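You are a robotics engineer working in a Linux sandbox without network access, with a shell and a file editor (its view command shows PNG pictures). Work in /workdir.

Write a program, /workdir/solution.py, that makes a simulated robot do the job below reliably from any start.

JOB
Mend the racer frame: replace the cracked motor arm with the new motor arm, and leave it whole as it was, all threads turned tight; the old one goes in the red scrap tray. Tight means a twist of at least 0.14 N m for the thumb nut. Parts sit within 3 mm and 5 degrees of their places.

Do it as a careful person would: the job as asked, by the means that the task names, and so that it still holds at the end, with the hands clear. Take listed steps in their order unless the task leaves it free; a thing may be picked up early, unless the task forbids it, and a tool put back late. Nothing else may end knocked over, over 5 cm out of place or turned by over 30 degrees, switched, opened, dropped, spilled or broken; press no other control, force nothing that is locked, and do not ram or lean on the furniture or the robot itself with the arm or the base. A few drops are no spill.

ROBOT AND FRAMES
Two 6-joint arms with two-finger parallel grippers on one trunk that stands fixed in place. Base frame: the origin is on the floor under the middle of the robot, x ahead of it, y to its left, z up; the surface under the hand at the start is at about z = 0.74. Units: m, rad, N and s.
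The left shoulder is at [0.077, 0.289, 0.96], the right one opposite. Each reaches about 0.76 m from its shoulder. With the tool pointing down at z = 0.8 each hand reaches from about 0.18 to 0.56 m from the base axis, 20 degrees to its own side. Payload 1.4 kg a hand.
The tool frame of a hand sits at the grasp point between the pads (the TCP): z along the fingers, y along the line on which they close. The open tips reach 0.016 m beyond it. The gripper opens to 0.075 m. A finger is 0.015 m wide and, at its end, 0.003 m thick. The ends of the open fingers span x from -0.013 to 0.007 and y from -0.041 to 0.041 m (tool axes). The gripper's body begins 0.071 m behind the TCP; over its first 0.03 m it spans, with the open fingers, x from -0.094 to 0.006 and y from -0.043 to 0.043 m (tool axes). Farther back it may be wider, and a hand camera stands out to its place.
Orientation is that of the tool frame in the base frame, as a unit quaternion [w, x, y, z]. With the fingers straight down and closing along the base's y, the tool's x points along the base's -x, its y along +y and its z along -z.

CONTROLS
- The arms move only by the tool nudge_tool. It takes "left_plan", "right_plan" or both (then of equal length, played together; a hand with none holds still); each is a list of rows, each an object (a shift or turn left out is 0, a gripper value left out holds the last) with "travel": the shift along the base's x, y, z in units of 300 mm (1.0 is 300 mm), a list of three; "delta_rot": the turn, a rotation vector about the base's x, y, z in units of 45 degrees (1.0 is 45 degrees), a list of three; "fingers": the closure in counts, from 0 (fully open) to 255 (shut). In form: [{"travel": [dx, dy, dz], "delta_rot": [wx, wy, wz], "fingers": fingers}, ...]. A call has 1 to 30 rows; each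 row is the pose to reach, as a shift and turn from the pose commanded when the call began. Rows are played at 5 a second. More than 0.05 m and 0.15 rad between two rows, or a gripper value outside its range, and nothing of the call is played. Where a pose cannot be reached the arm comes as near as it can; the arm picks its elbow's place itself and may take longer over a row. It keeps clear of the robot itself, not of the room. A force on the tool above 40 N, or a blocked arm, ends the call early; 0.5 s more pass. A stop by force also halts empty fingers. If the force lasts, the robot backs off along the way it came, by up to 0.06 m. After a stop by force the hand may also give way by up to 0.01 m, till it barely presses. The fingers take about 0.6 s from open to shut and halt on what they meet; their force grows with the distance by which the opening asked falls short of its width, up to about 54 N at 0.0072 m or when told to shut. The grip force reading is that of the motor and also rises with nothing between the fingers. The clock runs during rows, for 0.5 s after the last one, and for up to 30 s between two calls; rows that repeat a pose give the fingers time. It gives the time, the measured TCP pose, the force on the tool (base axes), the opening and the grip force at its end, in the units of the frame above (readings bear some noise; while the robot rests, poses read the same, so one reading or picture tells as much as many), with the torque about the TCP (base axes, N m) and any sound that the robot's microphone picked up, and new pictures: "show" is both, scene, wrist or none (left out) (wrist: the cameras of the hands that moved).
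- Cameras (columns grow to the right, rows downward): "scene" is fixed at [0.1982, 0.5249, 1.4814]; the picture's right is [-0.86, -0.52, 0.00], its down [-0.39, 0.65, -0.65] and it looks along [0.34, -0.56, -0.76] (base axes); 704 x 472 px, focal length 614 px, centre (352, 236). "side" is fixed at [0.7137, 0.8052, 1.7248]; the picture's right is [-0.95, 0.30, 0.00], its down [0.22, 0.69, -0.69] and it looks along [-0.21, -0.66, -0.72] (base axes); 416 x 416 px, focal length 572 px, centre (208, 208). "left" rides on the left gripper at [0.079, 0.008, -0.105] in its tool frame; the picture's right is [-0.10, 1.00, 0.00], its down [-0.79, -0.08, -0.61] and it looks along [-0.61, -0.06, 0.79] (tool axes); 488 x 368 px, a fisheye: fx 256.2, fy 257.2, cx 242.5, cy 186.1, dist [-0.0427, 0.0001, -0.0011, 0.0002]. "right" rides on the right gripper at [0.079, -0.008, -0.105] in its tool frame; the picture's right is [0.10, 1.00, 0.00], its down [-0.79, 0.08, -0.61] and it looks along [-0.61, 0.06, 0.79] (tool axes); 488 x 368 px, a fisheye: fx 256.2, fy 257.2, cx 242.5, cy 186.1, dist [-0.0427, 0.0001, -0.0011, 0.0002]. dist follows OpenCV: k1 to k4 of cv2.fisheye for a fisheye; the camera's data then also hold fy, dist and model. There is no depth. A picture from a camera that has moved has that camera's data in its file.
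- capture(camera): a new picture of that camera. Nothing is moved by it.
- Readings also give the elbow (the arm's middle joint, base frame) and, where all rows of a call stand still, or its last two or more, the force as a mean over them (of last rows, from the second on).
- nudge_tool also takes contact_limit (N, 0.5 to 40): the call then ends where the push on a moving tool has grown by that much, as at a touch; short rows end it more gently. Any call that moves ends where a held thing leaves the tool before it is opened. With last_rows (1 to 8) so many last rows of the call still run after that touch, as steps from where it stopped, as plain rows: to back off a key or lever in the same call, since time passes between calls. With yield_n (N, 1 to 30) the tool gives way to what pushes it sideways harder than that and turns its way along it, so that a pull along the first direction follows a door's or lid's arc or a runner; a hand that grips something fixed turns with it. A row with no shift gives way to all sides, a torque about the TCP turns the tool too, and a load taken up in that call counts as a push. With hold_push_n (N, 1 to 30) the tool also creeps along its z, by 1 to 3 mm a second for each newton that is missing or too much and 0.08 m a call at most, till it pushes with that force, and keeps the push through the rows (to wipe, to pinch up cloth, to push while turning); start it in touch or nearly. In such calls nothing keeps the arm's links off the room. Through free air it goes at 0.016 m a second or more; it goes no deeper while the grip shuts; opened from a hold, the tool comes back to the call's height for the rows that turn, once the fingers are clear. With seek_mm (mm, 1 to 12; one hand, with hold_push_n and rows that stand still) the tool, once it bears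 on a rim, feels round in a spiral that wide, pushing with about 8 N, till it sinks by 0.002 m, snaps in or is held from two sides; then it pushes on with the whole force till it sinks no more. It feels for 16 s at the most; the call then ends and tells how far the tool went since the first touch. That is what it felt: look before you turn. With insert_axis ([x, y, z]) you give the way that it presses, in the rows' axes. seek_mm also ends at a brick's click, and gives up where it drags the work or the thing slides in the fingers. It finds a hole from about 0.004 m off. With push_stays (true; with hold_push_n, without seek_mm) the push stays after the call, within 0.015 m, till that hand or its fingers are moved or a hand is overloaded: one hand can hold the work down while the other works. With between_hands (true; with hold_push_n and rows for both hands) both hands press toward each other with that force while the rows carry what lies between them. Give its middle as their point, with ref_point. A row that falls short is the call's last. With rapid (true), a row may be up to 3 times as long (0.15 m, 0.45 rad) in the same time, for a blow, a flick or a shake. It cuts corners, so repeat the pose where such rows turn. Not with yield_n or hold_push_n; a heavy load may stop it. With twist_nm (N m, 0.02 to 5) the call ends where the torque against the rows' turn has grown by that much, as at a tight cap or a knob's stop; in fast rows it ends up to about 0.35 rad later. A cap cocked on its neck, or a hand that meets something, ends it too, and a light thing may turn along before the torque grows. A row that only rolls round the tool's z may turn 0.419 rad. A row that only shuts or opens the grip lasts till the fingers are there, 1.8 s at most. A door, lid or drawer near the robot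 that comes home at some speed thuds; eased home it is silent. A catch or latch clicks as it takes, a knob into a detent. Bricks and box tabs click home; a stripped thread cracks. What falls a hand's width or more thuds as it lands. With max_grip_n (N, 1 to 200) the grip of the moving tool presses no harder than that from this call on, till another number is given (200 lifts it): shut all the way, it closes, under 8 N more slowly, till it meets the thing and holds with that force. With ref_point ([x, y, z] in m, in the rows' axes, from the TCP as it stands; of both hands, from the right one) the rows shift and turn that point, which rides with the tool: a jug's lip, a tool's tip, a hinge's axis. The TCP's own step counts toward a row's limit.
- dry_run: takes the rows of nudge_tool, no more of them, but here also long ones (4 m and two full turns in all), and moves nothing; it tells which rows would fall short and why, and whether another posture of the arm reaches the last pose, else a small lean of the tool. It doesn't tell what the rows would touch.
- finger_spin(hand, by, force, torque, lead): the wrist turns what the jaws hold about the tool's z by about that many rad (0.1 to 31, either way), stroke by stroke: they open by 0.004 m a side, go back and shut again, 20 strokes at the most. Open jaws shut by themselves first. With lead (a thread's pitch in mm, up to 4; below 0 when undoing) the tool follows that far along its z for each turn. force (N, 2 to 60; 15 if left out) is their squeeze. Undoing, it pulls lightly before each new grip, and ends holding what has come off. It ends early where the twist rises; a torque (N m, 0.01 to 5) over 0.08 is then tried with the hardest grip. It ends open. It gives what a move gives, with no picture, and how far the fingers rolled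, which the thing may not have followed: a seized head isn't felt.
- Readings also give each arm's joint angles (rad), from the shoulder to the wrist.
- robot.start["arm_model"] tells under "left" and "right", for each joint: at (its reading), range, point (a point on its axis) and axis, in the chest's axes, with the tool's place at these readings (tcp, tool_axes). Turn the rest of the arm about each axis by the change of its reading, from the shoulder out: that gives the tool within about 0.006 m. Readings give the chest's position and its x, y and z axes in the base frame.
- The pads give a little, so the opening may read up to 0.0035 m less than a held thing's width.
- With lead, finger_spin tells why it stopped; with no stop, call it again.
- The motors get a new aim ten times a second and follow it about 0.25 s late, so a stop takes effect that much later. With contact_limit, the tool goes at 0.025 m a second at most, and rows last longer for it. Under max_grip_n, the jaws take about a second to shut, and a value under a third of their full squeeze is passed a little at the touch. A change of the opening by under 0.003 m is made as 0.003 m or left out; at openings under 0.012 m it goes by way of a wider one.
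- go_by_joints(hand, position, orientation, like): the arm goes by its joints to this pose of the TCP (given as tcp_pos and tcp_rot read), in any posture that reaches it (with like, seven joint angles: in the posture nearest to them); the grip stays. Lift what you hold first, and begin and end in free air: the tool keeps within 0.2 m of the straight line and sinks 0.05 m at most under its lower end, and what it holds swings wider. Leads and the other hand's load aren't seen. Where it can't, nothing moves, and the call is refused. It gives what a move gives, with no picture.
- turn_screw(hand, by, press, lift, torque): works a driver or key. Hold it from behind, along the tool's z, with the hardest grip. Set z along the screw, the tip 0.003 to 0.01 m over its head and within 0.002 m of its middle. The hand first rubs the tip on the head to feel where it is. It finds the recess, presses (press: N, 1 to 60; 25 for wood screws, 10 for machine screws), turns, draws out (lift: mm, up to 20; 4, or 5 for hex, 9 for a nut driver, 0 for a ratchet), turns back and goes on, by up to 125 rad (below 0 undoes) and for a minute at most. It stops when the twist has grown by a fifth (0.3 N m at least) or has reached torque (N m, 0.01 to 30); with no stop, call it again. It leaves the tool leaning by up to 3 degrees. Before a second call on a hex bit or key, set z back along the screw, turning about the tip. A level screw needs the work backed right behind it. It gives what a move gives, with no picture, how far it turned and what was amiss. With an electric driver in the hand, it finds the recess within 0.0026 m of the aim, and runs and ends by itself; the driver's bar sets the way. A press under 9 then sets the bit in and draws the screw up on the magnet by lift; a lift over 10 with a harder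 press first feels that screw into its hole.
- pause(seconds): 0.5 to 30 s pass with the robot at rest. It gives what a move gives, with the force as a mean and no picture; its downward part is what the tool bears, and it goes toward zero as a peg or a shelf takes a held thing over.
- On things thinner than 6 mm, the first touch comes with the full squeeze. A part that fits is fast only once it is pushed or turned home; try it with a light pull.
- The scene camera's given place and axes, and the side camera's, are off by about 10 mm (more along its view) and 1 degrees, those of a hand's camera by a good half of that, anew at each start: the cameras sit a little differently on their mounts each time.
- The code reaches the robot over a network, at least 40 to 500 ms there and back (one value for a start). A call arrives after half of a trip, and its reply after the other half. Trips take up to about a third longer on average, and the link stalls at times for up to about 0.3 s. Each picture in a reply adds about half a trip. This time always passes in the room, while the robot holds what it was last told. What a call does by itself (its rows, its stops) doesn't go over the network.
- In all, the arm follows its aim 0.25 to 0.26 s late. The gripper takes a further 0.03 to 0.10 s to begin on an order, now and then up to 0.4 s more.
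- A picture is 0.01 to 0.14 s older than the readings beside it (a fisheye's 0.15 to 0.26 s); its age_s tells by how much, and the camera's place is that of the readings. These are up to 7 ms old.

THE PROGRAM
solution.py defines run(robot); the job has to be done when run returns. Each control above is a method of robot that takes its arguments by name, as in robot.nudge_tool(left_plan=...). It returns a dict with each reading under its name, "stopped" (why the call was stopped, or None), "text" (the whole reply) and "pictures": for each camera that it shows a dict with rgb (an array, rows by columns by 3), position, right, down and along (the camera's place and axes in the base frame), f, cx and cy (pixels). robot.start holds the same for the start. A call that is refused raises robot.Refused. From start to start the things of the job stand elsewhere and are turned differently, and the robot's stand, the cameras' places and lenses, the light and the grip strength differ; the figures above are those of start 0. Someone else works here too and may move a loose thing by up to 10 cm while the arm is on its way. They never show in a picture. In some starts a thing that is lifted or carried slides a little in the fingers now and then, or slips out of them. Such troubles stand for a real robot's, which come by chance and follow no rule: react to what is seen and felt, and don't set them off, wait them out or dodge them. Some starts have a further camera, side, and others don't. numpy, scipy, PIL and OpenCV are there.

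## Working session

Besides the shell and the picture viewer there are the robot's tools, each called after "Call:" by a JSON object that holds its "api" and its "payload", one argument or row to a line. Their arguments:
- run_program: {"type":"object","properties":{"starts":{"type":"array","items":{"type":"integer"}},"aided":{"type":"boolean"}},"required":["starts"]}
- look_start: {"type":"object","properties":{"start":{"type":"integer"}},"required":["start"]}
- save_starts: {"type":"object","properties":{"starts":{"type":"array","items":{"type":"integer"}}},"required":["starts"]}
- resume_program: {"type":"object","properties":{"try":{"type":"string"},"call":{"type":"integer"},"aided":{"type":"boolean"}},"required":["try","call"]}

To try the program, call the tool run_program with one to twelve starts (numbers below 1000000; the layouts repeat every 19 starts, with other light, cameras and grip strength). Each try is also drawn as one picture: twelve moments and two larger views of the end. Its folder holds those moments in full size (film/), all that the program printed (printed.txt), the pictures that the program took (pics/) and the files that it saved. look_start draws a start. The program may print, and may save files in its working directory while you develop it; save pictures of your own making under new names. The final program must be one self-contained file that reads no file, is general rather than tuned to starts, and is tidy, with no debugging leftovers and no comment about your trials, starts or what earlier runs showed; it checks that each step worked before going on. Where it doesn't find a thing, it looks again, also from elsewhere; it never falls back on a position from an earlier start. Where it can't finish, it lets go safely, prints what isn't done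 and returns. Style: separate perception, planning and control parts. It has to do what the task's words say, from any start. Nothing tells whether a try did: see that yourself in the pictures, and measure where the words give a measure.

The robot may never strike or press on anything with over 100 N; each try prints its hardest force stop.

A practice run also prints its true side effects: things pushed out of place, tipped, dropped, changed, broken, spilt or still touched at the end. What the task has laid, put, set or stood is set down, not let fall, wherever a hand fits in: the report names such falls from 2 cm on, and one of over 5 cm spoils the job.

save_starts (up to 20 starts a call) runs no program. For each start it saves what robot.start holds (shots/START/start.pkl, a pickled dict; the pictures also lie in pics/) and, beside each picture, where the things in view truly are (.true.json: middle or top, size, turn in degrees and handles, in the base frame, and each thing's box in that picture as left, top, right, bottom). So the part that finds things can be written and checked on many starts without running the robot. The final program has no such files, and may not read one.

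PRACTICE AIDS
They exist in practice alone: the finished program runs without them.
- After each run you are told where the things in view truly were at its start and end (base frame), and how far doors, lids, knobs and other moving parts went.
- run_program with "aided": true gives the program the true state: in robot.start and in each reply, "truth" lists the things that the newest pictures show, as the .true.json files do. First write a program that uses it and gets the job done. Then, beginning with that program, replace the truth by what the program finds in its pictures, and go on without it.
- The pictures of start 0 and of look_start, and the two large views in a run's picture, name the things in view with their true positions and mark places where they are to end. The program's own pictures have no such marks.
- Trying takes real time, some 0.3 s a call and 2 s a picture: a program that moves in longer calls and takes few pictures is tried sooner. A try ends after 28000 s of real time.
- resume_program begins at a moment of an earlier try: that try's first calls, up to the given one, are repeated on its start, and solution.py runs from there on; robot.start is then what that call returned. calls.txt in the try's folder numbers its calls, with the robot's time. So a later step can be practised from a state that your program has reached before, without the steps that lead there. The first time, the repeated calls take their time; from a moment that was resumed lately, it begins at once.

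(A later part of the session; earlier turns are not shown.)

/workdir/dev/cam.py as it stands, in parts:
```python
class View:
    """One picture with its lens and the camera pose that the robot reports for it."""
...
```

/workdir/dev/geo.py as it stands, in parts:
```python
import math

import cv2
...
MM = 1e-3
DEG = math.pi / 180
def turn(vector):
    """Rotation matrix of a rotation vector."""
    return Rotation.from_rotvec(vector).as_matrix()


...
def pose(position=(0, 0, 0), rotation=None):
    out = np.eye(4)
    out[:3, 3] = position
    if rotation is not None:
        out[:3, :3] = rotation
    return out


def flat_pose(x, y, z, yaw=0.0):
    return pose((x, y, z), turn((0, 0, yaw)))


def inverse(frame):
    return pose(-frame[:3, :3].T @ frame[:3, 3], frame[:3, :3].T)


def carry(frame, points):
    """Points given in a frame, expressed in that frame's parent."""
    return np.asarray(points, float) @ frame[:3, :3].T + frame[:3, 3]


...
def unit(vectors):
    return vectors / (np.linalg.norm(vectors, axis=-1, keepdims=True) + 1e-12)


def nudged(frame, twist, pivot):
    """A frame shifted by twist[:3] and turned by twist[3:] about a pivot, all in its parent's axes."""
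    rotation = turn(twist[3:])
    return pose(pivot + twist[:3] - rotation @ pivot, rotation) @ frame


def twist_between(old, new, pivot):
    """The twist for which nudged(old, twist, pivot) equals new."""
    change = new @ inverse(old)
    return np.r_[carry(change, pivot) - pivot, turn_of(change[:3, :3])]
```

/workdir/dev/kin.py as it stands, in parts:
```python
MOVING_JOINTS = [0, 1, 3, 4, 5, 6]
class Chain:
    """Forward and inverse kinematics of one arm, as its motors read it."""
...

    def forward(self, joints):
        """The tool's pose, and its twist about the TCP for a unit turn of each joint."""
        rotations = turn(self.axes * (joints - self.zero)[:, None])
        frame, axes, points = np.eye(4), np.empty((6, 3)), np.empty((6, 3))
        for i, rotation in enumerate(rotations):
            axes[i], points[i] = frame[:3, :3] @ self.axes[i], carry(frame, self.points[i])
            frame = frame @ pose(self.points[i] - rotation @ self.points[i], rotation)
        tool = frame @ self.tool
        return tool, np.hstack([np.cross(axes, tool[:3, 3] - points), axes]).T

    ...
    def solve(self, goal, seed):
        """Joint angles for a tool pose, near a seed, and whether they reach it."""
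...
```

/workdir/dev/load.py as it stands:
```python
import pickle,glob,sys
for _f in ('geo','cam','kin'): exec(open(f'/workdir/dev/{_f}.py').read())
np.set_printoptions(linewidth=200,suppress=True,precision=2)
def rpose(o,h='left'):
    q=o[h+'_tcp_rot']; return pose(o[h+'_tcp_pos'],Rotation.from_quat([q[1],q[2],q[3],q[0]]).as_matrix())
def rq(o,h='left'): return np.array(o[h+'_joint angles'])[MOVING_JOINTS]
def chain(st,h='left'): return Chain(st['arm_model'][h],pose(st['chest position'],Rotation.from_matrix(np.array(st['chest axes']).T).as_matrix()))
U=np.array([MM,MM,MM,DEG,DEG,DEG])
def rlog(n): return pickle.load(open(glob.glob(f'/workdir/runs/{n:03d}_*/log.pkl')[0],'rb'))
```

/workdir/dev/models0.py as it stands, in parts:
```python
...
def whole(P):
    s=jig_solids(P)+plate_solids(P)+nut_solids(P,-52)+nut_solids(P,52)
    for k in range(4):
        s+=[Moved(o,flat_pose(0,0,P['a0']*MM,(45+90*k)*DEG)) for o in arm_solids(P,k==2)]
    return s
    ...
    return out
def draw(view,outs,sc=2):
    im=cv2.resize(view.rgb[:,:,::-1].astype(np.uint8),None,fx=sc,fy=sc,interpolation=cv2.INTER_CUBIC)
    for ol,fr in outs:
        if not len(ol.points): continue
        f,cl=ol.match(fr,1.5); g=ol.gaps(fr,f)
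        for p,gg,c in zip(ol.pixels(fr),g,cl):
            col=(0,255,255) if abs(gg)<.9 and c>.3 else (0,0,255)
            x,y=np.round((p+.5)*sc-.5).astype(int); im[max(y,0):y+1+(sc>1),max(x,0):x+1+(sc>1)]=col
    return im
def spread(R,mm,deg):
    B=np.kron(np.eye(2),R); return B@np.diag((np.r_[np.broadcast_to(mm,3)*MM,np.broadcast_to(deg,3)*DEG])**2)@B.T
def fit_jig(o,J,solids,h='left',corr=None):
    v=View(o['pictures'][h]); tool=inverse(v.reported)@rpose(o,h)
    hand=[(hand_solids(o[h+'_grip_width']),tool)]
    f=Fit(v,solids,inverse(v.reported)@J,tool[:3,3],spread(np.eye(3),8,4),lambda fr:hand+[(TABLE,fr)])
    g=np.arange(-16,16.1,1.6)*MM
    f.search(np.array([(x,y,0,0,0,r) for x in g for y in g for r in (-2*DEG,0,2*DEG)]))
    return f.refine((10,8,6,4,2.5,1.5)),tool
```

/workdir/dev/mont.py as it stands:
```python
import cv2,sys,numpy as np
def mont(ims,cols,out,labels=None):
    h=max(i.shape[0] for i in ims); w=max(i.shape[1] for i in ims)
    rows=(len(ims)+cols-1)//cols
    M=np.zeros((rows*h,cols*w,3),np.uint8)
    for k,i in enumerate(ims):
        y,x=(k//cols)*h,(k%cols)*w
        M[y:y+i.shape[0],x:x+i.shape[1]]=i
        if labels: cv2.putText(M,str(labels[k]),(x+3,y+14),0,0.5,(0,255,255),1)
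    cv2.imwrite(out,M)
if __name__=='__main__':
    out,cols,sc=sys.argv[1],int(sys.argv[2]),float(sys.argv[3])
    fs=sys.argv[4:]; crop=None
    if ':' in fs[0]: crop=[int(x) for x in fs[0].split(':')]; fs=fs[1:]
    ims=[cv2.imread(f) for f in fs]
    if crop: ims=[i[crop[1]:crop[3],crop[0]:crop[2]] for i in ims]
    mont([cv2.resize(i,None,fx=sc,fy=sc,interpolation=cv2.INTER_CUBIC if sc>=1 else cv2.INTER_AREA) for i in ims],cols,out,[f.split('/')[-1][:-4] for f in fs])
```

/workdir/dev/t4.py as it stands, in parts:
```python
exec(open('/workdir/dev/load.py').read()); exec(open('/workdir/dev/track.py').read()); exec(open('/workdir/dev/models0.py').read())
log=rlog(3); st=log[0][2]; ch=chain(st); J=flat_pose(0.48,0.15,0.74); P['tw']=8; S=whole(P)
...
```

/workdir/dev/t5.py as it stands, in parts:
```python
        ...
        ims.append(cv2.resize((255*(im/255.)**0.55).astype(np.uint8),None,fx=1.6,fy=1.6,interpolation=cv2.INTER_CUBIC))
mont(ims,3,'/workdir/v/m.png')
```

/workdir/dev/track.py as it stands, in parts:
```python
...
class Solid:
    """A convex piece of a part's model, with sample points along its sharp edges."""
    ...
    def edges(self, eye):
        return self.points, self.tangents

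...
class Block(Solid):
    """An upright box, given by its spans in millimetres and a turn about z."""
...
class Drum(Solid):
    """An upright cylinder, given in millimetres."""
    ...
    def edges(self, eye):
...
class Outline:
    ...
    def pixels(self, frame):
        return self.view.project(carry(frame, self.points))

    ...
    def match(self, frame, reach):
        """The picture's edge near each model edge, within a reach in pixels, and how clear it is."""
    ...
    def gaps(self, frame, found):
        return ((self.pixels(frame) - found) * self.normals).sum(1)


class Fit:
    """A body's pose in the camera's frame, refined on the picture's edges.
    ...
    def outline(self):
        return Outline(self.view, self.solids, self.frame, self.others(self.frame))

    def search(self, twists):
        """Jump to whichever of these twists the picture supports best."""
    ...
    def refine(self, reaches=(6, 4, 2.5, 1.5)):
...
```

```bash
cd /workdir/dev; cat > t7.py <<'EOF'
exec(open('/workdir/dev/load.py').read())
log=rlog(3); st=log[0][2]; ch=chain(st)
cmd=rpose(st); E=[];T=[]
for i,(n,k,o) in enumerate(log[1:]):
    if 'left_plan' in k:
        r=k['left_plan'][-1]
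        cmd=pose(cmd[:3,3]+np.array(r['travel'])*.3,turn(np.array(r['delta_rot'])*math.pi/4)@cmd[:3,:3])
    else: continue
    qc,ok=ch.solve(cmd,rq(o)); q,ok=ch.solve(rpose(o),rq(o))
    if i>13: E.append(qc-q); T.append(ch.forward(q)[1].T@np.r_[o['left_force'],o['left_torque']])
E=np.array(E);T=np.array(T)
for j in range(6):
    a,b=np.polyfit(E[:,j],T[:,j],1); print(j,'k',round(a,1),'centre',round(-b/a*1000,1),'res',np.std(T[:,j]-a*E[:,j]-b).round(3))
print(st['left_force'],st['left_torque'],rpose(st)[:3,3])
EOF
python3 t7.py
```

```text
0 k -16.8 centre 1.2 res 0.17
1 k 11.0 centre -3.6 res 0.226
2 k -47.1 centre -2.0 res 0.319
3 k 25.5 centre 0.7 res 0.248
4 k 2.8 centre 9.2 res 0.078
5 k -3.8 centre -0.9 res 0.042
[-0.1, -1.0, 0.2] [0.01, -0.02, -0.01] [0.3  0.26 0.97]
```

```bash
cd /workdir/dev; cat > ba.py <<'EOF'
from scipy.spatial import cKDTree
def bundle(P,names,build,fits,iters=3,prior=1.5,verbose=True):
    """fits: list of Fit objects; build(P,k)-> solids for fit k"""
    P0=dict(P)
    for it in range(iters):
        n=len(names); H=np.eye(n)/prior**2; g=np.array([(P[k]-P0[k])/prior**2 for k in names]); tot=[]
        cache={}
        def solids(key,k):
            kk=(key,fits[k].kind)
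            if kk not in cache:
                Q=dict(P)
                if key: Q[key]+=1e-3
                cache[kk]=build(Q,fits[k].kind)
            return cache[kk]
        for k,f in enumerate(fits):
            f.solids=solids(None,k); f.refine((2.5,1.5)); ol=f.outline()
            if len(ol.points)<6: continue
            found,cl=ol.match(f.frame,2.0); gaps=ol.gaps(f.frame,found); eye=inverse(f.frame)[:3,3]
            allp=np.vstack([s.edges(eye)[0] for s in f.solids]); idx=cKDTree(allp).query(ol.points)[1]
            Jp=np.column_stack([ol.gaps(nudged(f.frame,t,f.pivot),found)-gaps for t in np.eye(6)*1e-6])/1e-6
            Jm=np.zeros((len(gaps),n)); keep=ol.points
            for j,key in enumerate(names):
                ap=np.vstack([s.edges(eye)[0] for s in solids(key,k)])
                if len(ap)!=len(allp): continue
                ol.points=ap[idx]; Jm[:,j]=(ol.gaps(f.frame,found)-gaps)/1e-3
            ol.points=keep; Jm[np.abs(Jm)>20]=0
            w=cl/(1+(gaps/0.7)**2)/0.6**2
            A=np.linalg.inv(Jp.T@(Jp*w[:,None])+f.trust); B=Jm.T@(Jp*w[:,None])
            H+=Jm.T@(Jm*w[:,None])-B@A@B.T; g+=Jm.T@(w*gaps)-B@A@(Jp.T@(w*gaps)+f.trust@twist_between(f.guess,f.frame,f.pivot)); tot.append((f.share,np.median(np.abs(gaps))))
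        d=-np.linalg.solve(H,g)
        for key,x in zip(names,d): P[key]+=x
        if verbose: print(np.mean(tot,0).round(3))
    sd=np.sqrt(np.diag(np.linalg.inv(H)))
    print(' '.join('%s=%.2f(%.2f)'%(k,P[k],s) for k,s in zip(names,sd)))
EOF
cat > t8.py <<'EOF'
for f in ('load','track','models0','ba'): exec(open(f'/workdir/dev/{f}.py').read())
J=flat_pose(0.48,0.15,0.74); P['tw']=8.2;P['nr']=10.2; S=whole(P)
pics=[o for n,k,o in rlog(2)[1:] if 'left' in o.get('pictures',{})][:10]+[o for n,k,o in rlog(3)[15:] if 'left' in o.get('pictures',{})][::25]
fits=[fit_jig(o,J,S)[0] for o in pics]
for f in fits: f.kind=0
bundle(P,['jig','jz','bell','b0','b1','disc','aw','a1','pl','pw','p1','nr','n1','nh','n0','bw','bl','b_0','tab','tw'],lambda P,k:whole(P),fits,5)
EOF
python3 t8.py
```

```text
[0.81 0.38]
[0.88 0.22]
[0.89 0.22]
[0.91 0.22]
[0.91 0.23]
jig=98.17(0.03) jz=7.50(0.06) bell=13.92(0.02) b0=32.23(0.07) b1=43.23(0.11) disc=14.62(0.04) aw=7.66(0.01) a1=29.00(1.50) pl=64.75(0.04) pw=21.86(0.02) p1=32.93(0.07) nr=10.58(0.02) n1=48.65(0.04) nh=3.06(0.02) n0=38.96(0.16) bw=21.79(0.05) bl=64.61(0.07) b_0=20.78(0.11) tab=48.68(0.09) tw=9.04(0.04)
```

```bash
cd /workdir/dev; cat > shapes.py <<'EOF'
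class Placed:
    """A solid set down at a pose within a larger body."""

    def __init__(self, solid, frame):
        self.solid, self.frame, self.back, self.material = solid, frame, inverse(frame), solid.material

    def edges(self, eye):
        points, tangents = self.solid.edges(carry(self.back, eye))
        return carry(self.frame, points), tangents @ self.frame[:3, :3].T

    def depth(self, eye, rays):
        return self.solid.depth(carry(self.back, eye), rays @ self.frame[:3, :3])


def placed(solids, frame):
    return [Placed(solid, frame) for solid in solids]


P=dict(jig=99.,jz=6.,mr=112.,bell=14.,b0=9.3,b1=20.5,disc=14.8,aw=7.8,a1=6.,root=12.,pl=65.,pw=22.,p1=4.,nr=10.7,n1=16.,nh=3.,n0=6.,nb=8.,bw=22.,bl=65.,b_0=20.5,tab=49.,tw=9.,slot=5.,sl=10.,sz=20.,kx=16.,ky=16.,h0=18.,h1=42.,hr=2.7,ph=3.2)
def make_shapes(P):
    m=P['mr']
    arm=[Block((P['root'],m),(-P['aw'],P['aw']),(0,P['a1']),'dark'),Drum(m,0,P['disc'],(0,P['a1']),'dark'),Drum(m,0,13,(P['a1'],P['b0']),'dark',False),
       Drum(m,0,P['bell'],(P['b0'],P['b1']),'purple'),Drum(m,0,12.5,(P['b1'],23.5),'unknown',False),Drum(m,0,3,(23,35),'unknown',False)]
    cracked=arm+[Block((48,90),(-9,9),(-1,7),'unknown',edged=False)]
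    jig=[Block((-P['jig'],P['jig']),(-P['jig'],P['jig']),(0,P['jz']),'metal'),Block((-P['bl'],P['bl']),(-P['bw'],P['bw']),(P['b_0'],23),'dark'),
       Block((-36,36),(-27,27),(P['jz'],P['b_0']),'unknown',edged=False)]
    for k in range(4):
        a=(45+90*k)*DEG
        jig+=[Drum(m*math.cos(a),m*math.sin(a),14.5,(P['jz'],23),'unknown',False),Block((0,P['tab']),(-P['tw'],P['tw']),(P['b_0'],23),'dark',a)]
    plate=[Block((-P['pl'],P['pl']),(-P['pw'],P['pw']),(0,P['p1']),'green'),Block((-P['kx'],P['kx']),(-P['ky'],P['ky']),(P['p1'],P['sz']),'green',edged=False)]
    nut=[Drum(0,0,P['nr'],(P['n0'],P['n1']),'metal'),Drum(0,0,P['nb'],(0,P['n0']),'unknown',False),Drum(0,0,P['nh'],(P['n1']-.1,P['n1']+.05),'dark')]
    return dict(arm=arm,cracked=cracked,jig=jig,plate=plate,nut=nut)
SHAPES=make_shapes(P)
TABLE_SHAPE = [Block((-1500, 1500), (-1500, 1500), (-20, 0), "table", edged=False)]
BACKDROP = [Block((-900, 900), (-900, 900), (300, 310), "metal", edged=False)]

# Cuts through a finger in the tool's frame, in millimetres: z, near x, far x, thickness.
FINGER_CUTS = [(16, 4.0, -4.5, 2.3), (5, 6, -14.4, 4.5), (-12, 6, -29.7, 7.8), (-46, 6, -64, 21.6)]


def finger_shapes(opening, exact=False):
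    """Both fingers in the tool's frame: exact, or grown a little as a cover for what they hide."""
    grow = 0.0 if exact else 0.8
    solids = []
    for side in (-1, 1):
        rings = [np.array([(x, side * (opening / MM / 2 + y), z + grow) for x, y in
                           ((near + grow, -grow), (near + grow, thick + grow), (far - grow, 2.3), (far - grow, -grow))]) * MM
                 for z, near, far, thick in FINGER_CUTS]
        for low, high in zip(rings, rings[1:]):
            lines = [(low[1], high[1]), (low[3], high[3])] + ([(low[0], low[1]), (low[0], low[3])] if low is rings[0] else [])
            solids.append(Solid(np.vstack([low, high]), "dark" if exact else "unknown", lines))
    return solids + [Block((-96, 14), (-80, 80), (-80, -44), "unknown", edged=False)]
EOF
cat > t9.py <<'EOF'
for f in ('load','track','shapes'): exec(open(f'/workdir/dev/{f}.py').read())
src=open('models0.py').read(); exec(src[src.index('def draw'):src.index('def fit_jig')])
from mont import mont
def calib(o,h,prev=None):
    v=View(o['pictures'][h]); nominal=inverse(v.reported)@rpose(o,h)
    g,c=prev if prev else (nominal,spread(np.eye(3),6,0.8))
    f=Fit(v,finger_shapes(o[h+'_grip_width'],True),g,np.zeros(3),c,lambda fr:[(BACKDROP,np.eye(4))])
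    if not prev:
        s=np.arange(-14,14.1,1.0)*MM
        f.search(np.array([(x,y,z,0,0,0) for x in s for y in s for z in np.arange(-12,13,4)*MM]))
    f.refine((4,3,2.5,1.5,1.5))
    m=inverse(f.frame); n=inverse(nominal)
    return f,twist_between(n,m,n[:3,3])/U
log=rlog(3); ims=[]
for h in ('right','left'):
    for o in [o for n,k,o in log[1:15] if h in o.get('pictures',{})][:6]:
        f,t=calib(o,h); print(h,o[h+'_grip_width'],round(f.share,2),f.count,t,np.sqrt(np.diag(f.covariance))/U)
        if o[h+'_grip_width']>0.07: ims.append(draw(f.view,[(f.outline(),f.frame)],3)[420:900,300:1200])
mont(ims,1,'/workdir/v/m.png')
for h in ('right','left'):
    A=[]
    for s in range(19):
        f,t=calib(pickle.load(open(f'/workdir/shots/{s}/start.pkl','rb')),h); A.append(np.r_[t,f.share])
    A=np.array(A); print(h,A.mean(0),A.std(0),np.abs(A).max(0)); print(A[:,6])
EOF
python3 t9.py
```

```text
right 0.0749 0.78 75 [-4.96 -0.18  5.18 -0.45  0.38  0.49] [1.55 0.63 0.37 0.35 0.6  0.27]
right 0.0559 0.76 73 [-4.79 -0.56  5.26 -0.58  0.31  0.34] [1.32 0.68 0.52 0.37 0.53 0.33]
right 0.0369 0.7 67 [-4.9  -0.3   5.75 -0.51  0.22  0.32] [1.01 0.73 0.79 0.4  0.42 0.36]
right 0.0221 0.67 64 [-4.56 -0.52  4.75 -0.5   0.19  0.25] [0.83 0.81 1.38 0.44 0.36 0.37]
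right 0.0099 0.74 57 [-1.52  0.18  0.38 -0.15 -0.12  0.6 ] [0.85 1.02 4.1  0.51 0.38 0.44]
right 0.0021 0.69 42 [-1.36 -0.56  1.34 -0.47 -0.12  0.24] [1.29 1.05 4.22 0.59 0.61 0.55]
left 0.0749 0.89 82 [ 0.29 -5.24 -4.32 -0.02  0.15  0.29] [1.54 0.75 0.35 0.36 0.57 0.23]
left 0.0559 0.89 82 [ 0.08 -5.6  -4.19 -0.11  0.17  0.2 ] [1.34 0.78 0.45 0.38 0.51 0.29]
left 0.0369 0.89 82 [-0.16 -5.8  -3.79 -0.07  0.24  0.03] [1.07 0.81 0.69 0.4  0.43 0.34]
left 0.0221 0.89 82 [-0.01 -5.83 -3.73 -0.16  0.14  0.12] [0.86 0.85 1.15 0.43 0.35 0.37]
left 0.0099 0.91 84 [-1.9  -5.83 -1.05 -0.13  0.21  0.04] [0.68 0.87 2.   0.48 0.29 0.35]
left 0.0021 0.91 67 [ 0.46 -6.03 -3.77 -0.14 -0.1  -0.15] [0.75 0.98 3.6  0.55 0.31 0.37]
right [ 0.79 -0.5  -1.05 -0.25  0.02 -0.01  0.84] [4.93 2.29 6.6  0.25 0.25 0.17 0.03] [10.32  4.97 15.66  0.58  0.57  0.36  0.89]
[0.81 0.79 0.89 0.83 0.88 0.85 0.85 0.86 0.88 0.87 0.86 0.75 0.88 0.83 0.81 0.83 0.85 0.86 0.86]
left [ 0.67 -0.11  1.36 -0.03  0.06  0.05  0.85] [4.69 4.39 5.93 0.35 0.28 0.24 0.03] [ 9.39  7.36 12.69  0.79  0.55  0.42  0.89]
[0.88 0.8  0.88 0.82 0.86 0.81 0.88 0.83 0.87 0.83 0.85 0.86 0.85 0.84 0.89 0.82 0.82 0.86 0.89]
```

View /workdir/v/m.png

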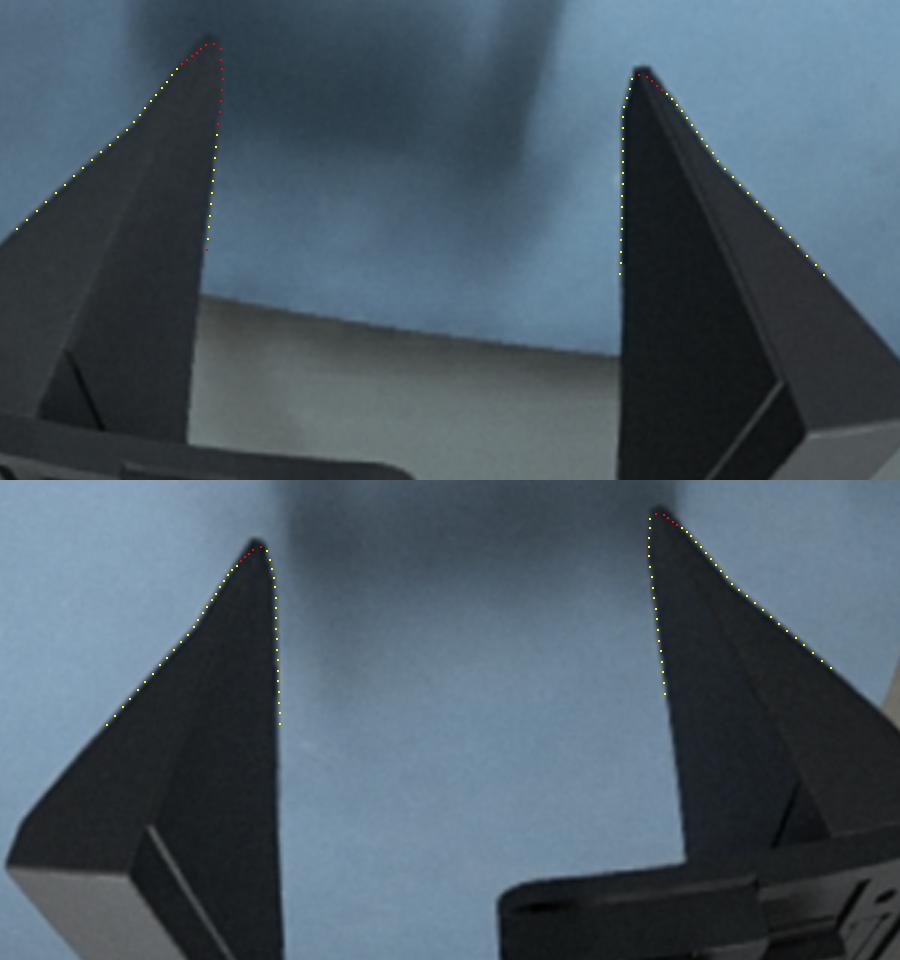

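```bash
cd /workdir/dev; cat > t10.py <<'EOF'
src=open('t9.py').read(); exec(src[:src.index('log=rlog')]); exec(open('ba.py').read())
Q=dict(n0=5.8,f0=-4.5,t0=2.3,f1=-14.4,t1=4.5,f2=-29.7,t2=7.8,t3=21.6,z2=-12.,n2=6.,z0=16.)
def build(Q,w):
    FINGER_CUTS[:]=[(Q['z0'],Q['n0'],Q['f0'],Q['t0']),(5,6,Q['f1'],Q['t1']),(Q['z2'],Q['n2'],Q['f2'],Q['t2']),(-46,6,-64,Q['t3'])]
    return finger_shapes(w,True)
build(Q,0.075); fits=[]; log=rlog(3)
for h in ('right','left'):
    for o in [o for n,k,o in log[1:15] if h in o.get('pictures',{})][:5]+[pickle.load(open(f'/workdir/shots/{s}/start.pkl','rb')) for s in range(19)]:
        f,t=calib(o,h); f.kind=o[h+'_grip_width']; fits.append(f)
bundle(Q,['n0','f0','t0','f1','t1','f2','t2','t3','z2'],build,fits,4,prior=0.7)
for h in ('right','left'):
    for o in [o for n,k,o in log[1:15] if h in o.get('pictures',{})][:4]:
        f,t=calib(o,h); print(h,o[h+'_grip_width'],round(f.share,2),f.count,t)
    A=[]
    for s in range(19):
        f,t=calib(pickle.load(open(f'/workdir/shots/{s}/start.pkl','rb')),h); A.append(np.r_[t,f.share])
        if s==3: print('start3',t)
    A=np.array(A); print(h,A.mean(0),A.std(0)); print(A[:,6])
EOF
python3 t10.py
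```

```text
[0.93 0.17]
[0.94 0.1 ]
[0.94 0.09]
[0.94 0.1 ]
n0=5.44(0.14) f0=-5.29(0.20) t0=2.59(0.05) f1=-15.54(0.17) t1=4.13(0.10) f2=-27.37(0.30) t2=7.13(0.09) t3=21.42(0.18) z2=-11.73(0.22)
right 0.0749 0.83 83 [-5.13 -0.37  5.51 -0.48  0.2   0.38]
right 0.0559 0.83 83 [-5.14 -0.44  5.77 -0.55  0.17  0.35]
right 0.0369 0.81 81 [-5.6  -0.26  6.36 -0.53  0.2   0.32]
right 0.0221 0.74 74 [-5.89 -0.49  6.16 -0.57  0.24  0.24]
start3 [-5.36  0.6   5.91 -0.57  0.22  0.29]
right [ 0.29 -0.56 -0.82 -0.24  0.03 -0.07  0.94] [4.84 2.19 6.66 0.25 0.33 0.23 0.04]
[0.89 0.89 0.95 0.92 0.98 0.97 0.95 0.94 0.99 0.97 0.98 0.85 0.99 0.95 0.93 0.91 0.94 0.96 0.94]
left 0.0749 1.0 98 [-0.1  -5.38 -3.99 -0.06  0.1   0.25]
left 0.0559 1.0 98 [-0.54 -5.72 -3.92 -0.13  0.21  0.16]
left 0.0369 1.0 98 [-0.79 -5.92 -3.35 -0.1   0.21 -0.  ]
left 0.0221 0.99 97 [-1.21 -6.02 -2.98 -0.22  0.26  0.07]
start3 [-0.73 -6.73 -4.4   0.01  0.19  0.05]
left [ 0.36 -0.48  1.67 -0.12 -0.02 -0.05  0.95] [4.77 4.43 5.89 0.37 0.31 0.24 0.02]
[0.95 0.89 0.96 0.93 0.96 0.96 0.97 0.95 0.96 0.94 0.95 0.93 0.96 0.94 0.99 0.98 0.95 0.93 0.98]
```

```bash
cd /workdir/dev; sed -i 's/^FINGER_CUTS = .*/FINGER_CUTS = [(16, 5.5, -5.3, 2.6), (5, 6, -15.5, 4.1), (-12, 6, -27.6, 7.1), (-46, 6, -64, 21.4)]/' shapes.py
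cat > hand.py <<'EOF'
TOOL_DOWN = np.diag([-1.0, 1.0, -1.0])
FULL_OPENING = 0.075
ROW_TIME = 0.2
# How far each joint's command must lead the joint before friction lets it follow, in rad.
DEAD_BAND = np.array([5, 15, 11, 12, 8, 7]) * 1e-3


def tool_axes(yaw, lean=0.0):
    """Fingers down, turned about the vertical, and leaning so that the tips point away from the camera."""
    return turn((0, 0, yaw)) @ turn((0, -lean, 0)) @ TOOL_DOWN


class Hand:
    """One arm: its commanded pose, its readings, and a running estimate of where it truly is.

    The estimate corrects the readings by steady joint offsets, a shift of the base and passing joint errors."""

    def __init__(self, robot, side):
        start = robot.start
        chest = pose(start["chest position"], Rotation.from_matrix(np.array(start["chest axes"]).T).as_matrix())
        self.robot, self.side = robot, side
        self.chain = Chain(start["arm_model"][side], chest)
        self.joints = self.chain.zero
        self.error = np.zeros(15)
        self.passing = np.array([4, 4, 5, 5, 4, 4]) * 1e-3
        self.doubt = np.diag(np.r_[np.full(6, 0.035), 0.012, 0.012, 0.004, self.passing] ** 2)
        self.mount = None
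        self.note(start)
        self.aim = self.read.copy()
        self.aim_joints = self.joints.copy()

    def note(self, reply):
        """Take in the readings of a reply."""
        self.reply = reply
        w, x, y, z = reply[self.side + "_tcp_rot"]
        self.read = pose(reply[self.side + "_tcp_pos"], Rotation.from_quat([x, y, z, w]).as_matrix())
        self.opening = reply[self.side + "_grip_width"]
        joints = self.chain.solve(self.read, np.array(reply[self.side + "_joint angles"])[MOVING_JOINTS])[0]
        kept = 0.8 * math.exp(-np.abs(joints - self.joints).max() / 0.3)
        self.joints = joints
        fade = np.r_[np.ones(9), np.full(6, kept)]
        self.error = self.error * fade
        self.doubt = self.doubt * np.outer(fade, fade) + np.diag(np.r_[np.zeros(9), self.passing ** 2 * (1 - kept ** 2)])

    def tool_at(self, joints):
        return pose(self.error[6:9]) @ self.chain.tool_at(joints + self.error[:6] + self.error[9:])

    @property
    def tool(self):
        return self.tool_at(self.joints)

    @property
    def camera(self):
        return self.tool @ self.mount

    def sensitivity(self):
        """The tool's twist about the TCP for a unit change of each error term."""
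        jacobian = self.chain.forward(self.joints + self.error[:6] + self.error[9:])[1]
        return np.hstack([jacobian, np.eye(6)[:, :3], jacobian])

    def joints_for(self, goal, seed=None):
        """The joint readings that put the tool truly at a pose, and whether they do."""
        offsets = self.error[:6] + self.error[9:]
        free = self.chain.shifted(offsets)
        return free.solve(pose(-self.error[6:9]) @ goal, self.joints if seed is None else seed)

    def play(self, rows, show=None, **options):
        """Command a list of (joint angles, opening or None) rows."""
        for first in range(0, len(rows), 30):
            plan = []
            for joints, opening in rows[first:first + 30]:
                aim = self.chain.tool_at(joints)
                twist = twist_between(self.aim, aim, self.aim[:3, 3])
                plan.append({"travel": list(twist[:3] / 0.3), "delta_rot": list(twist[3:] / (45 * DEG))})
                if opening is not None:
                    plan[-1]["fingers"] = int(round(255 * (1 - np.clip(opening / FULL_OPENING, 0, 1))))
            if show and first + 30 >= len(rows):
                options["show"] = show
            self.note(self.robot.nudge_tool(**{self.side + "_plan": plan}, **options))
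            self.aim, self.aim_joints = aim, joints
            if self.reply["stopped"]:
                self.aim, self.aim_joints = self.read.copy(), self.joints.copy()
                return False
        return True

    def rows_along(self, poses, opening=None, start=None):
        """Rows through true tool poses, each joint led by its dead band in the way it is going."""
        rows, last = [], self.joints if start is None else start
        for goal in poses:
            joints, reached = self.joints_for(goal, last)
            if not reached:
                raise RuntimeError("out of reach")
            rows.append((joints + DEAD_BAND * np.clip((joints - last) / 0.002, -1, 1), opening))
            last = joints
        return rows

    def glide(self, goal, opening=None, step=0.03, angle=0.1, rest=1, **options):
        rows = self.rows_along(between(self.tool, goal, step, angle), opening)
        return self.play(rows + rows[-1:] * rest, **options)

    def grip(self, opening, rest=3, **options):
        return self.play([(self.aim_joints, opening)] * rest, **options)

    def view(self):
        return View(self.robot.capture(camera=self.side)["pictures"][self.side])


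def between(start, goal, step, angle):
    """Poses from one pose to another in steps that slow down at the end."""
    twist = twist_between(start, goal, start[:3, 3])
    count = max(1, math.ceil(max(np.linalg.norm(twist[:3]) / step, np.linalg.norm(twist[3:]) / angle)))
    shares = np.arange(1, count + 1) / count
    if count > 1:
        shares = np.r_[shares[:-1], 1 - 0.4 / count, 1 - 0.12 / count, 1]
    return [nudged(start, twist * share, start[:3, 3]) for share in shares]
EOF
python3 - <<'EOF'
s=open('kin.py').read()
s=s.replace('''    def forward(self''','''    def shifted(self, offsets):
        """The same arm with its joints lying off their readings by these offsets."""
        other = copy.copy(self)
        other.zero = self.zero - offsets
        return other

    def forward(self''')
open('kin.py','w').write(s)
s=open('geo.py').read().replace('import math\n','import copy\nimport math\n'); open('geo.py','w').write(s)
EOF
cat > percept.py <<'EOF'
TABLE_HEIGHT = 0.74


def spread_of(shift, angle):
    """Covariance of a twist from its standard deviations in millimetres and degrees."""
    return np.diag(np.r_[np.broadcast_to(shift, 3) * MM, np.broadcast_to(angle, 3) * DEG] ** 2)


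def twist_map(rotation, lever):
    """Matrix that turns a twist into other axes and moves its pivot by a lever given in the old axes."""
    shift = np.eye(6)
    shift[:3, 3:] = np.cross(lever, np.eye(3))
    return np.kron(np.eye(2), rotation) @ shift


def trial_twists(covariance, steps):
    """A grid of twists over the main directions of a covariance; steps holds each direction's multiples."""
    scale = np.array([1, 1, 1, 0.05, 0.05, 0.05])
    values, vectors = np.linalg.eigh(covariance * np.outer(scale, scale))
    axes = (vectors * np.sqrt(np.maximum(values, 0))).T[::-1] / scale
    return np.stack(np.meshgrid(*steps), -1).reshape(-1, len(steps)) @ axes[:len(steps)]


class Part:
    def __init__(self, name, shape, frame=None, seat=None):
        self.name, self.shape, self.frame, self.seat = name, shape, frame, seat
        self.seated = seat is not None and frame is None
        self.holder, self.in_hand = None, None


class Bench:
    """What is known about the things on the table, and the ways to measure them with the hand cameras."""

    def __init__(self, jig, cracked_index):
        self.jig = jig
        seats = [flat_pose(0, 0, 23 * MM, (45 + 90 * k) * DEG) for k in range(4)]
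        self.fixed = SHAPES["jig"] + [s for k in range(4) if k != cracked_index for s in placed(SHAPES["arm"], seats[k])]
        self.cracked = Part("cracked arm", SHAPES["cracked"], seat=seats[cracked_index])
        self.spare = Part("new arm", SHAPES["arm"], seat=seats[cracked_index])
        self.spare.seated = False
        self.plate = Part("clamp plate", SHAPES["plate"], seat=flat_pose(0, 0, 29 * MM))
        self.nuts = [Part("thumb nut", SHAPES["nut"], seat=flat_pose(x * MM, 0, 33 * MM)) for x in (-52, 52)]
        self.parts = [self.cracked, self.spare, self.plate] + self.nuts

    def assembly(self, without=None):
        return self.fixed + [s for p in self.parts if p.seated and p is not without for s in placed(p.shape, p.seat)]

    def surroundings(self, camera, without=None, assembly=True):
        back = inverse(camera)
        bodies = [(TABLE_SHAPE, back @ self.jig)]
        if assembly:
            bodies.append((self.assembly(without), back @ self.jig))
        return bodies + [(p.shape, back @ p.frame) for p in self.parts
                         if p is not without and not p.seated and p.holder is None and p.frame is not None]

    def riding(self, hand, without=None):
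        tool = inverse(hand.mount)
        return [(finger_shapes(hand.opening), tool)] + [(p.shape, tool @ p.in_hand) for p in self.parts
                                                       if p.holder is hand and p is not without]

    @staticmethod
    def calibrate(hand, view):
        nominal = inverse(view.reported) @ hand.read
        fit = Fit(view, finger_shapes(hand.opening, True), nominal, np.zeros(3), spread_of(6, 0.5), lambda _: [(BACKDROP, np.eye(4))])
        span = np.arange(-16, 16.1) * MM
        fit.search(np.array([(x, y, z, 0, 0, 0) for x in span for y in span for z in span[::4]]))
        fit.refine((4, 3, 2.5, 1.5, 1.5))
        hand.mount = inverse(fit.frame)
        return fit

    def _fit_from_hand(self, hand, view, shape, frame, looseness, others, wide):
        """Fit a body standing in the room; share the surprise between its pose and the arm's error."""
        camera, tcp = hand.camera, hand.tool[:3, 3]
        back = inverse(camera)
        pivot = frame[:3, 3]
        by_arm = -twist_map(back[:3, :3], pivot - tcp) @ hand.sensitivity()
        by_body = twist_map(back[:3, :3], np.zeros(3))
        spread = by_arm @ hand.doubt @ by_arm.T + by_body @ looseness @ by_body.T + spread_of(0.2, 0.1)
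        fit = Fit(view, shape, back @ frame, carry(back, pivot), spread, others)
        if wide:
            span = np.arange(-wide, wide + 0.1, 1.5) * MM
            sight = unit(fit.pivot)
            across = unit(np.cross(sight, (0, 1, 0)))
            fit.search(np.array([np.r_[a * across + b * np.cross(sight, across), roll * sight]
                                 for a in span for b in span for roll in (-2.5 * DEG, 0, 2.5 * DEG)]))
        fit.refine((10, 8, 6, 4, 2.5, 1.5) if wide else (7, 4, 2.5, 1.5))

        def accept():
            surprise = fit.trust @ twist_between(fit.guess, fit.frame, fit.pivot)
            gain = hand.doubt @ by_arm.T
            hand.error = hand.error + gain @ surprise
            hand.doubt = hand.doubt - gain @ fit.trust @ (spread - fit.covariance) @ fit.trust @ gain.T
            return nudged(frame, looseness @ by_body.T @ surprise, pivot)
        return fit, accept

    def sight_jig(self, hand, view, wide=0, without=None):
        riding = self.riding(hand)
        fit, accept = self._fit_from_hand(hand, view, self.assembly(without), self.jig, np.zeros((6, 6)),
                                          lambda frame: riding + self.surroundings(self.jig @ inverse(frame), without, False), wide)
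        if fit.share > 0.6 and fit.count > 80:
            accept()
        return fit

    def sight_loose(self, hand, view, part, shift=3, angle=3, wide=0):
        others = self.riding(hand) + self.surroundings(hand.camera, part)
        fit, accept = self._fit_from_hand(hand, view, part.shape, part.frame, spread_of((shift, shift, 0), (0, 0, angle)), lambda _: others, wide)
        if fit.share > 0.6 and fit.count > 20:
            part.frame = accept()
        return fit

    def sight_held(self, hand, view, part, shift=1.5, angle=2):
        others = self.riding(hand, part) + self.surroundings(hand.camera, part)
        tool = inverse(hand.mount)
        to_camera = twist_map(tool[:3, :3], np.zeros(3))
        fit = Fit(view, part.shape, tool @ part.in_hand, carry(tool, (0, 0, 0.01)), to_camera @ spread_of(shift, angle) @ to_camera.T, lambda _: others)
        fit.refine((5, 4, 2.5, 1.5))
        if fit.share > 0.6 and fit.count > 15:
            part.in_hand = hand.mount @ fit.frame
        return fit
EOF
cat > dbg.py <<'EOF'
import pickle,os
np.set_printoptions(linewidth=200,suppress=True,precision=2)
U=np.array([MM,MM,MM,DEG,DEG,DEG])
class Rec:
    def __init__(s,r): s._r=r; s.start=r.start; s.Refused=r.Refused; s.log=[('start',{},r.start)]; s.n=0
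    def __getattr__(s,name):
        def f(**kw):
            o=getattr(s._r,name)(**kw); s.log.append((name,kw,o)); s.n+=1
            if o.get('stopped'): print('   [%d] STOPPED'%s.n,o['stopped'])
            for l in o['text'].split('\n'):
                if l and not l.startswith(('left','right','chest','clock','taken')): print('   [%d] >'%s.n,l[:300])
            return o
        return f
    def save(s): pickle.dump(s.log,open('log.pkl','wb'))
def draw(view,outs,sc=2):
    im=cv2.resize(view.rgb[:,:,::-1].astype(np.uint8),None,fx=sc,fy=sc,interpolation=cv2.INTER_CUBIC)
    for ol,fr in outs:
        if not len(ol.points): continue
        f,cl=ol.match(fr,1.5); g=ol.gaps(fr,f)
        for p,gg,c in zip(ol.pixels(fr),g,cl):
            col=(0,255,255) if abs(gg)<.9 and c>.3 else (0,0,255)
            x,y=np.round((p+.5)*sc-.5).astype(int); im[max(y,0):y+1+(sc>1),max(x,0):x+1+(sc>1)]=col
    return im
def snap(name,*fits): cv2.imwrite(name+'.png',draw(fits[0].view,[(f.outline(),f.frame) for f in fits]))
def truth(o,name):
    return [t for t in o.get('truth',[]) if t['name']==name]
def tshow(o,*names): return [(t['centre'],t['yaw'],t['tilt']) for n in names for t in truth(o,n)]
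def fshow(h): return 'F %s T %s w %.1f g %.0f'%(h.reply[h.side+'_force'],h.reply[h.side+'_torque'],h.opening/MM,h.reply[h.side+'_gripper_force'])
def tool_for(point,yaw,lean,grip=(0,0,0)):
    R=tool_axes(yaw*DEG,lean*DEG); return pose(np.array(point)-R@np.array(grip),R)
def setup(robot):
    robot=Rec(robot); c=truth(robot.start,'racer body')[0]['centre']
    B=Bench(flat_pose(c[0],c[1],0.74),2); L,R=Hand(robot,'left'),Hand(robot,'right')
    for h in (L,R): f=B.calibrate(h,View(robot.start['pictures'][h.side])); print('calib',f.share)
    return robot,B,L,R
def servo(B,h,goal,n=2,wide=0,tag='',**kw):
    for i in range(n):
        h.glide(goal,show='wrist',**kw); f=B.sight_jig(h,View(h.reply['pictures'][h.side]),wide); wide=0
        print('[%d]'%h.robot.n,tag,'fit %.2f %d'%(f.share,f.count),'err',twist_between(goal,h.tool,goal[:3,3])/U)
    return f
EOF
cat > mk.sh <<'EOF'
#!/bin/bash
cd /workdir/dev; cat geo.py cam.py kin.py track.py shapes.py hand.py percept.py dbg.py "$@" > ../solution.py; python3 -m py_compile ../solution.py
EOF
chmod +x mk.sh
cat > e3.py <<'EOF'
def run(robot):
    robot,B,L,R=setup(robot)
    try:
        top=carry(B.jig,(-52*MM,0,49*MM))
        servo(B,L,tool_for(top+(0,0,0.09),0,0),1,16,opening=0.045)
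        servo(B,L,tool_for(top+(0,0,0.03),0,0),2)
        servo(B,L,tool_for(top+(0,0,0.004),0,0),3,step=0.01)
        L.grip(0.0,max_grip_n=20,show='wrist'); print(fshow(L)); f=B.sight_jig(L,View(L.reply['pictures']['left'])); snap('a',f)
        print(carry(inverse(L.tool),top)/MM)
        for k in range(3):
            o=robot.finger_spin(hand='left',by=-12.0,force=25,lead=-1.0); L.note(o); print(fshow(L),o['clock'],o['left_tcp_pos'],o['left_joint angles'])
            o=robot.capture(camera='left'); print(tshow(o,'thumb nut'))
            if L.opening<0.023: break
    finally: robot.save()
EOF
./mk.sh e3.py
```

```text
(no output)
```

Call:
{"api": "run_program", "payload": {
  "starts": [3],
  "aided": true
}}

```text
start 3: the program ran to its end; ended at 216 s after 13 calls; force stops 0; side effects: ar cover is still touched; picture: runs/004_start3/film.png
truly, at the start (base frame, m): motor arm middle [0.529, 0.101, 0.78], turned -45.0 degrees; motor arm middle [0.529, 0.199, 0.78], turned 45.0 degrees; motor arm middle [0.431, 0.199, 0.78], turned 135.0 degrees; motor arm middle [0.515, 0.344, 0.757], turned -107.0 degrees; clamp plate middle [0.48, 0.15, 0.779], turned -90.0 degrees; thumb nut middle [0.428, 0.15, 0.781], turned -90.0 degrees; thumb nut middle [0.532, 0.15, 0.781], turned -90.0 degrees; cracked motor arm middle [0.431, 0.101, 0.78], turned -135.0 degrees; red scrap tray top [0.47, -0.1, 0.744], turned -90.0 degrees; receiver box middle [0.265, 0.17, 0.755], turned -96.0 degrees; racer body middle [0.48, 0.15, 0.763], turned -90.0 degrees; scrap tray middle [0.47, -0.1, 0.754], turned -90.0 degrees
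truly, at the end (base frame, m): motor arm middle [0.53, 0.1, 0.78], turned -46.0 degrees; motor arm middle [0.529, 0.199, 0.78], turned 46.0 degrees; motor arm middle [0.431, 0.199, 0.78], turned 136.0 degrees; motor arm middle [0.515, 0.344, 0.757], turned -107.0 degrees; clamp plate middle [0.481, 0.149, 0.779], turned -90.0 degrees; thumb nut middle [0.429, 0.149, 0.785], turned -163.0 degrees; thumb nut middle [0.533, 0.149, 0.781], turned -90.0 degrees; cracked motor arm middle [0.432, 0.1, 0.78], turned -134.0 degrees; red scrap tray top [0.47, -0.1, 0.744], turned -90.0 degrees; racer body middle [0.481, 0.149, 0.763], turned -90.0 degrees; receiver box middle [0.265, 0.17, 0.755], turned -96.0 degrees; scrap tray middle [0.47, -0.1, 0.754], turned -90.0 degrees; leaflet middle [0.773, 0.231, 0.873], turned -78.0 degrees
calib 0.925531914893617
calib 0.92
[1]  fit 0.95 796 err [-0.11  2.32  0.47  2.21 -1.27 -0.33]
[2]  fit 0.89 516 err [-2.57 -0.89 -0.37  0.66  0.53 -0.41]
[3]  fit 0.88 507 err [-1.25 -0.7  -2.66  0.12  0.45 -0.16]
[4]  fit 0.83 429 err [-0.72 -0.7   0.05  0.12  0.26 -0.07]
[5]  fit 0.82 421 err [-1.78 -0.3  -0.96  0.21  0.45 -0.04]
[6]  fit 0.83 423 err [-1.25 -0.4  -1.14  0.13  0.3  -0.04]
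F [2.3, -0.8, 0.8] T [0.03, 0.04, 0.01] w 21.1 g 16
[-1.   -0.05  2.39]
   [8] > fingers rolled: -10.821
   [8] > strokes: 4
F [-0.2, -0.5, -0.1] T [-0.05, -0.03, -0.01] w 53.6 g 0 81.6 [0.4271, 0.1509, 0.7925] [0.265, 0.649, 0.0, 1.744, 0.744, 1.548, 1.607]
[([0.428, 0.149, 0.783], 153.0, 0), ([0.532, 0.15, 0.781], -90.0, 0)]
   [10] > fingers rolled: -12.008
   [10] > strokes: 5
F [-0.7, 0.5, -0.5] T [0.04, 0.0, 0.03] w 32.8 g 0 152.3 [0.4278, 0.1477, 0.793] [0.295, 0.742, 0.0, 1.573, 0.831, 1.566, 1.03]
[([0.428, 0.149, 0.784], 116.0, 0), ([0.532, 0.151, 0.781], -89.0, 0)]
   [12] > fingers rolled: -1.361
   [12] > strokes: 3
F [-0.5, 0.0, 2.1] T [0.03, -0.04, -0.01] w 74.6 g 0 215.6 [0.4239, 0.1462, 0.7988] [0.29, 0.639, 0.0, 1.726, 0.833, 1.56, 1.899]
[([0.429, 0.149, 0.785], -163.0, 0), ([0.533, 0.149, 0.781], -90.0, 0)]
```

```bash
cd /workdir/runs/004_start3; python3 -c "
import pickle
l=pickle.load(open('log.pkl','rb'))
for n,k,o in l[8:]:
    if n=='finger_spin': print(k,{a:b for a,b in o.items() if a not in ('text','truth','pictures') and not a.startswith(('right','chest'))})
"; ls pics film | tr '\n' ' '; python3 ../../dev/mont.py /workdir/v/m.png 2 1.5 $(ls pics/*_left.png | tail -4)
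```

```text
{'hand': 'left', 'by': -12.0, 'force': 25, 'lead': -1.0} {'stopped': None, 'clock': 81.6, 'left_tcp_pos': [0.4271, 0.1509, 0.7925], 'left_tcp_rot': [-0.007, -0.623, 0.782, -0.009], 'left_force': [-0.2, -0.5, -0.1], 'left_mean force': [-0.62, 0.17, -0.71], 'left_torque': [-0.05, -0.03, -0.01], 'left_grip_width': 0.0536, 'left_gripper_force': 0.0, 'left_joint angles': [0.265, 0.649, 0.0, 1.744, 0.744, 1.548, 1.607], 'left_elbow': [0.2331, 0.2529, 1.1699], 'fingers rolled': -10.821, 'strokes': 4}
{'hand': 'left', 'by': -12.0, 'force': 25, 'lead': -1.0} {'stopped': None, 'clock': 152.3, 'left_tcp_pos': [0.4278, 0.1477, 0.793], 'left_tcp_rot': [-0.003, -0.359, 0.933, -0.001], 'left_force': [-0.7, 0.5, -0.5], 'left_mean force': [-0.76, 0.35, 0.09], 'left_torque': [0.04, 0.0, 0.03], 'left_grip_width': 0.0328, 'left_gripper_force': 0.0, 'left_joint angles': [0.295, 0.742, 0.0, 1.573, 0.831, 1.566, 1.03], 'left_elbow': [0.25, 0.242, 1.1551], 'fingers rolled': -12.008, 'strokes': 5}
{'hand': 'left', 'by': -12.0, 'force': 25, 'lead': -1.0} {'stopped': None, 'clock': 215.6, 'left_tcp_pos': [0.4239, 0.1462, 0.7988], 'left_tcp_rot': [0.018, 0.72, -0.693, -0.022], 'left_force': [-0.5, 0.0, 2.1], 'left_mean force': [-0.53, 0.31, 2.48], 'left_torque': [0.03, -0.04, -0.01], 'left_grip_width': 0.0746, 'left_gripper_force': 0.1, 'left_joint angles': [0.29, 0.639, 0.0, 1.726, 0.833, 1.56, 1.899], 'left_elbow': [0.23, 0.2491, 1.1719], 'fingers rolled': -1.361, 'strokes': 3}
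film: 00_0s.png 01_6s.png 02_6s.png 03_12s.png 04_17s.png 05_17s.png 06_82s.png 07_82s.png 08_152s.png 09_216s.png 10_216s.png 11_216s.png  pics: 000_left.json 000_left.png 000_right.json 000_right.png 000_scene.json 000_scene.png 000_side.json 000_side.png 001_left.json 001_left.png 002_left.json 002_left.png 004_left.json 004_left.png 005_left.json 005_left.png 006_left.json 006_left.png 008_left.json 008_left.png 009_left.json 009_left.png 013_left.json 013_left.png 016_left.json 016_left.png 019_left.json 019_left.png 
```

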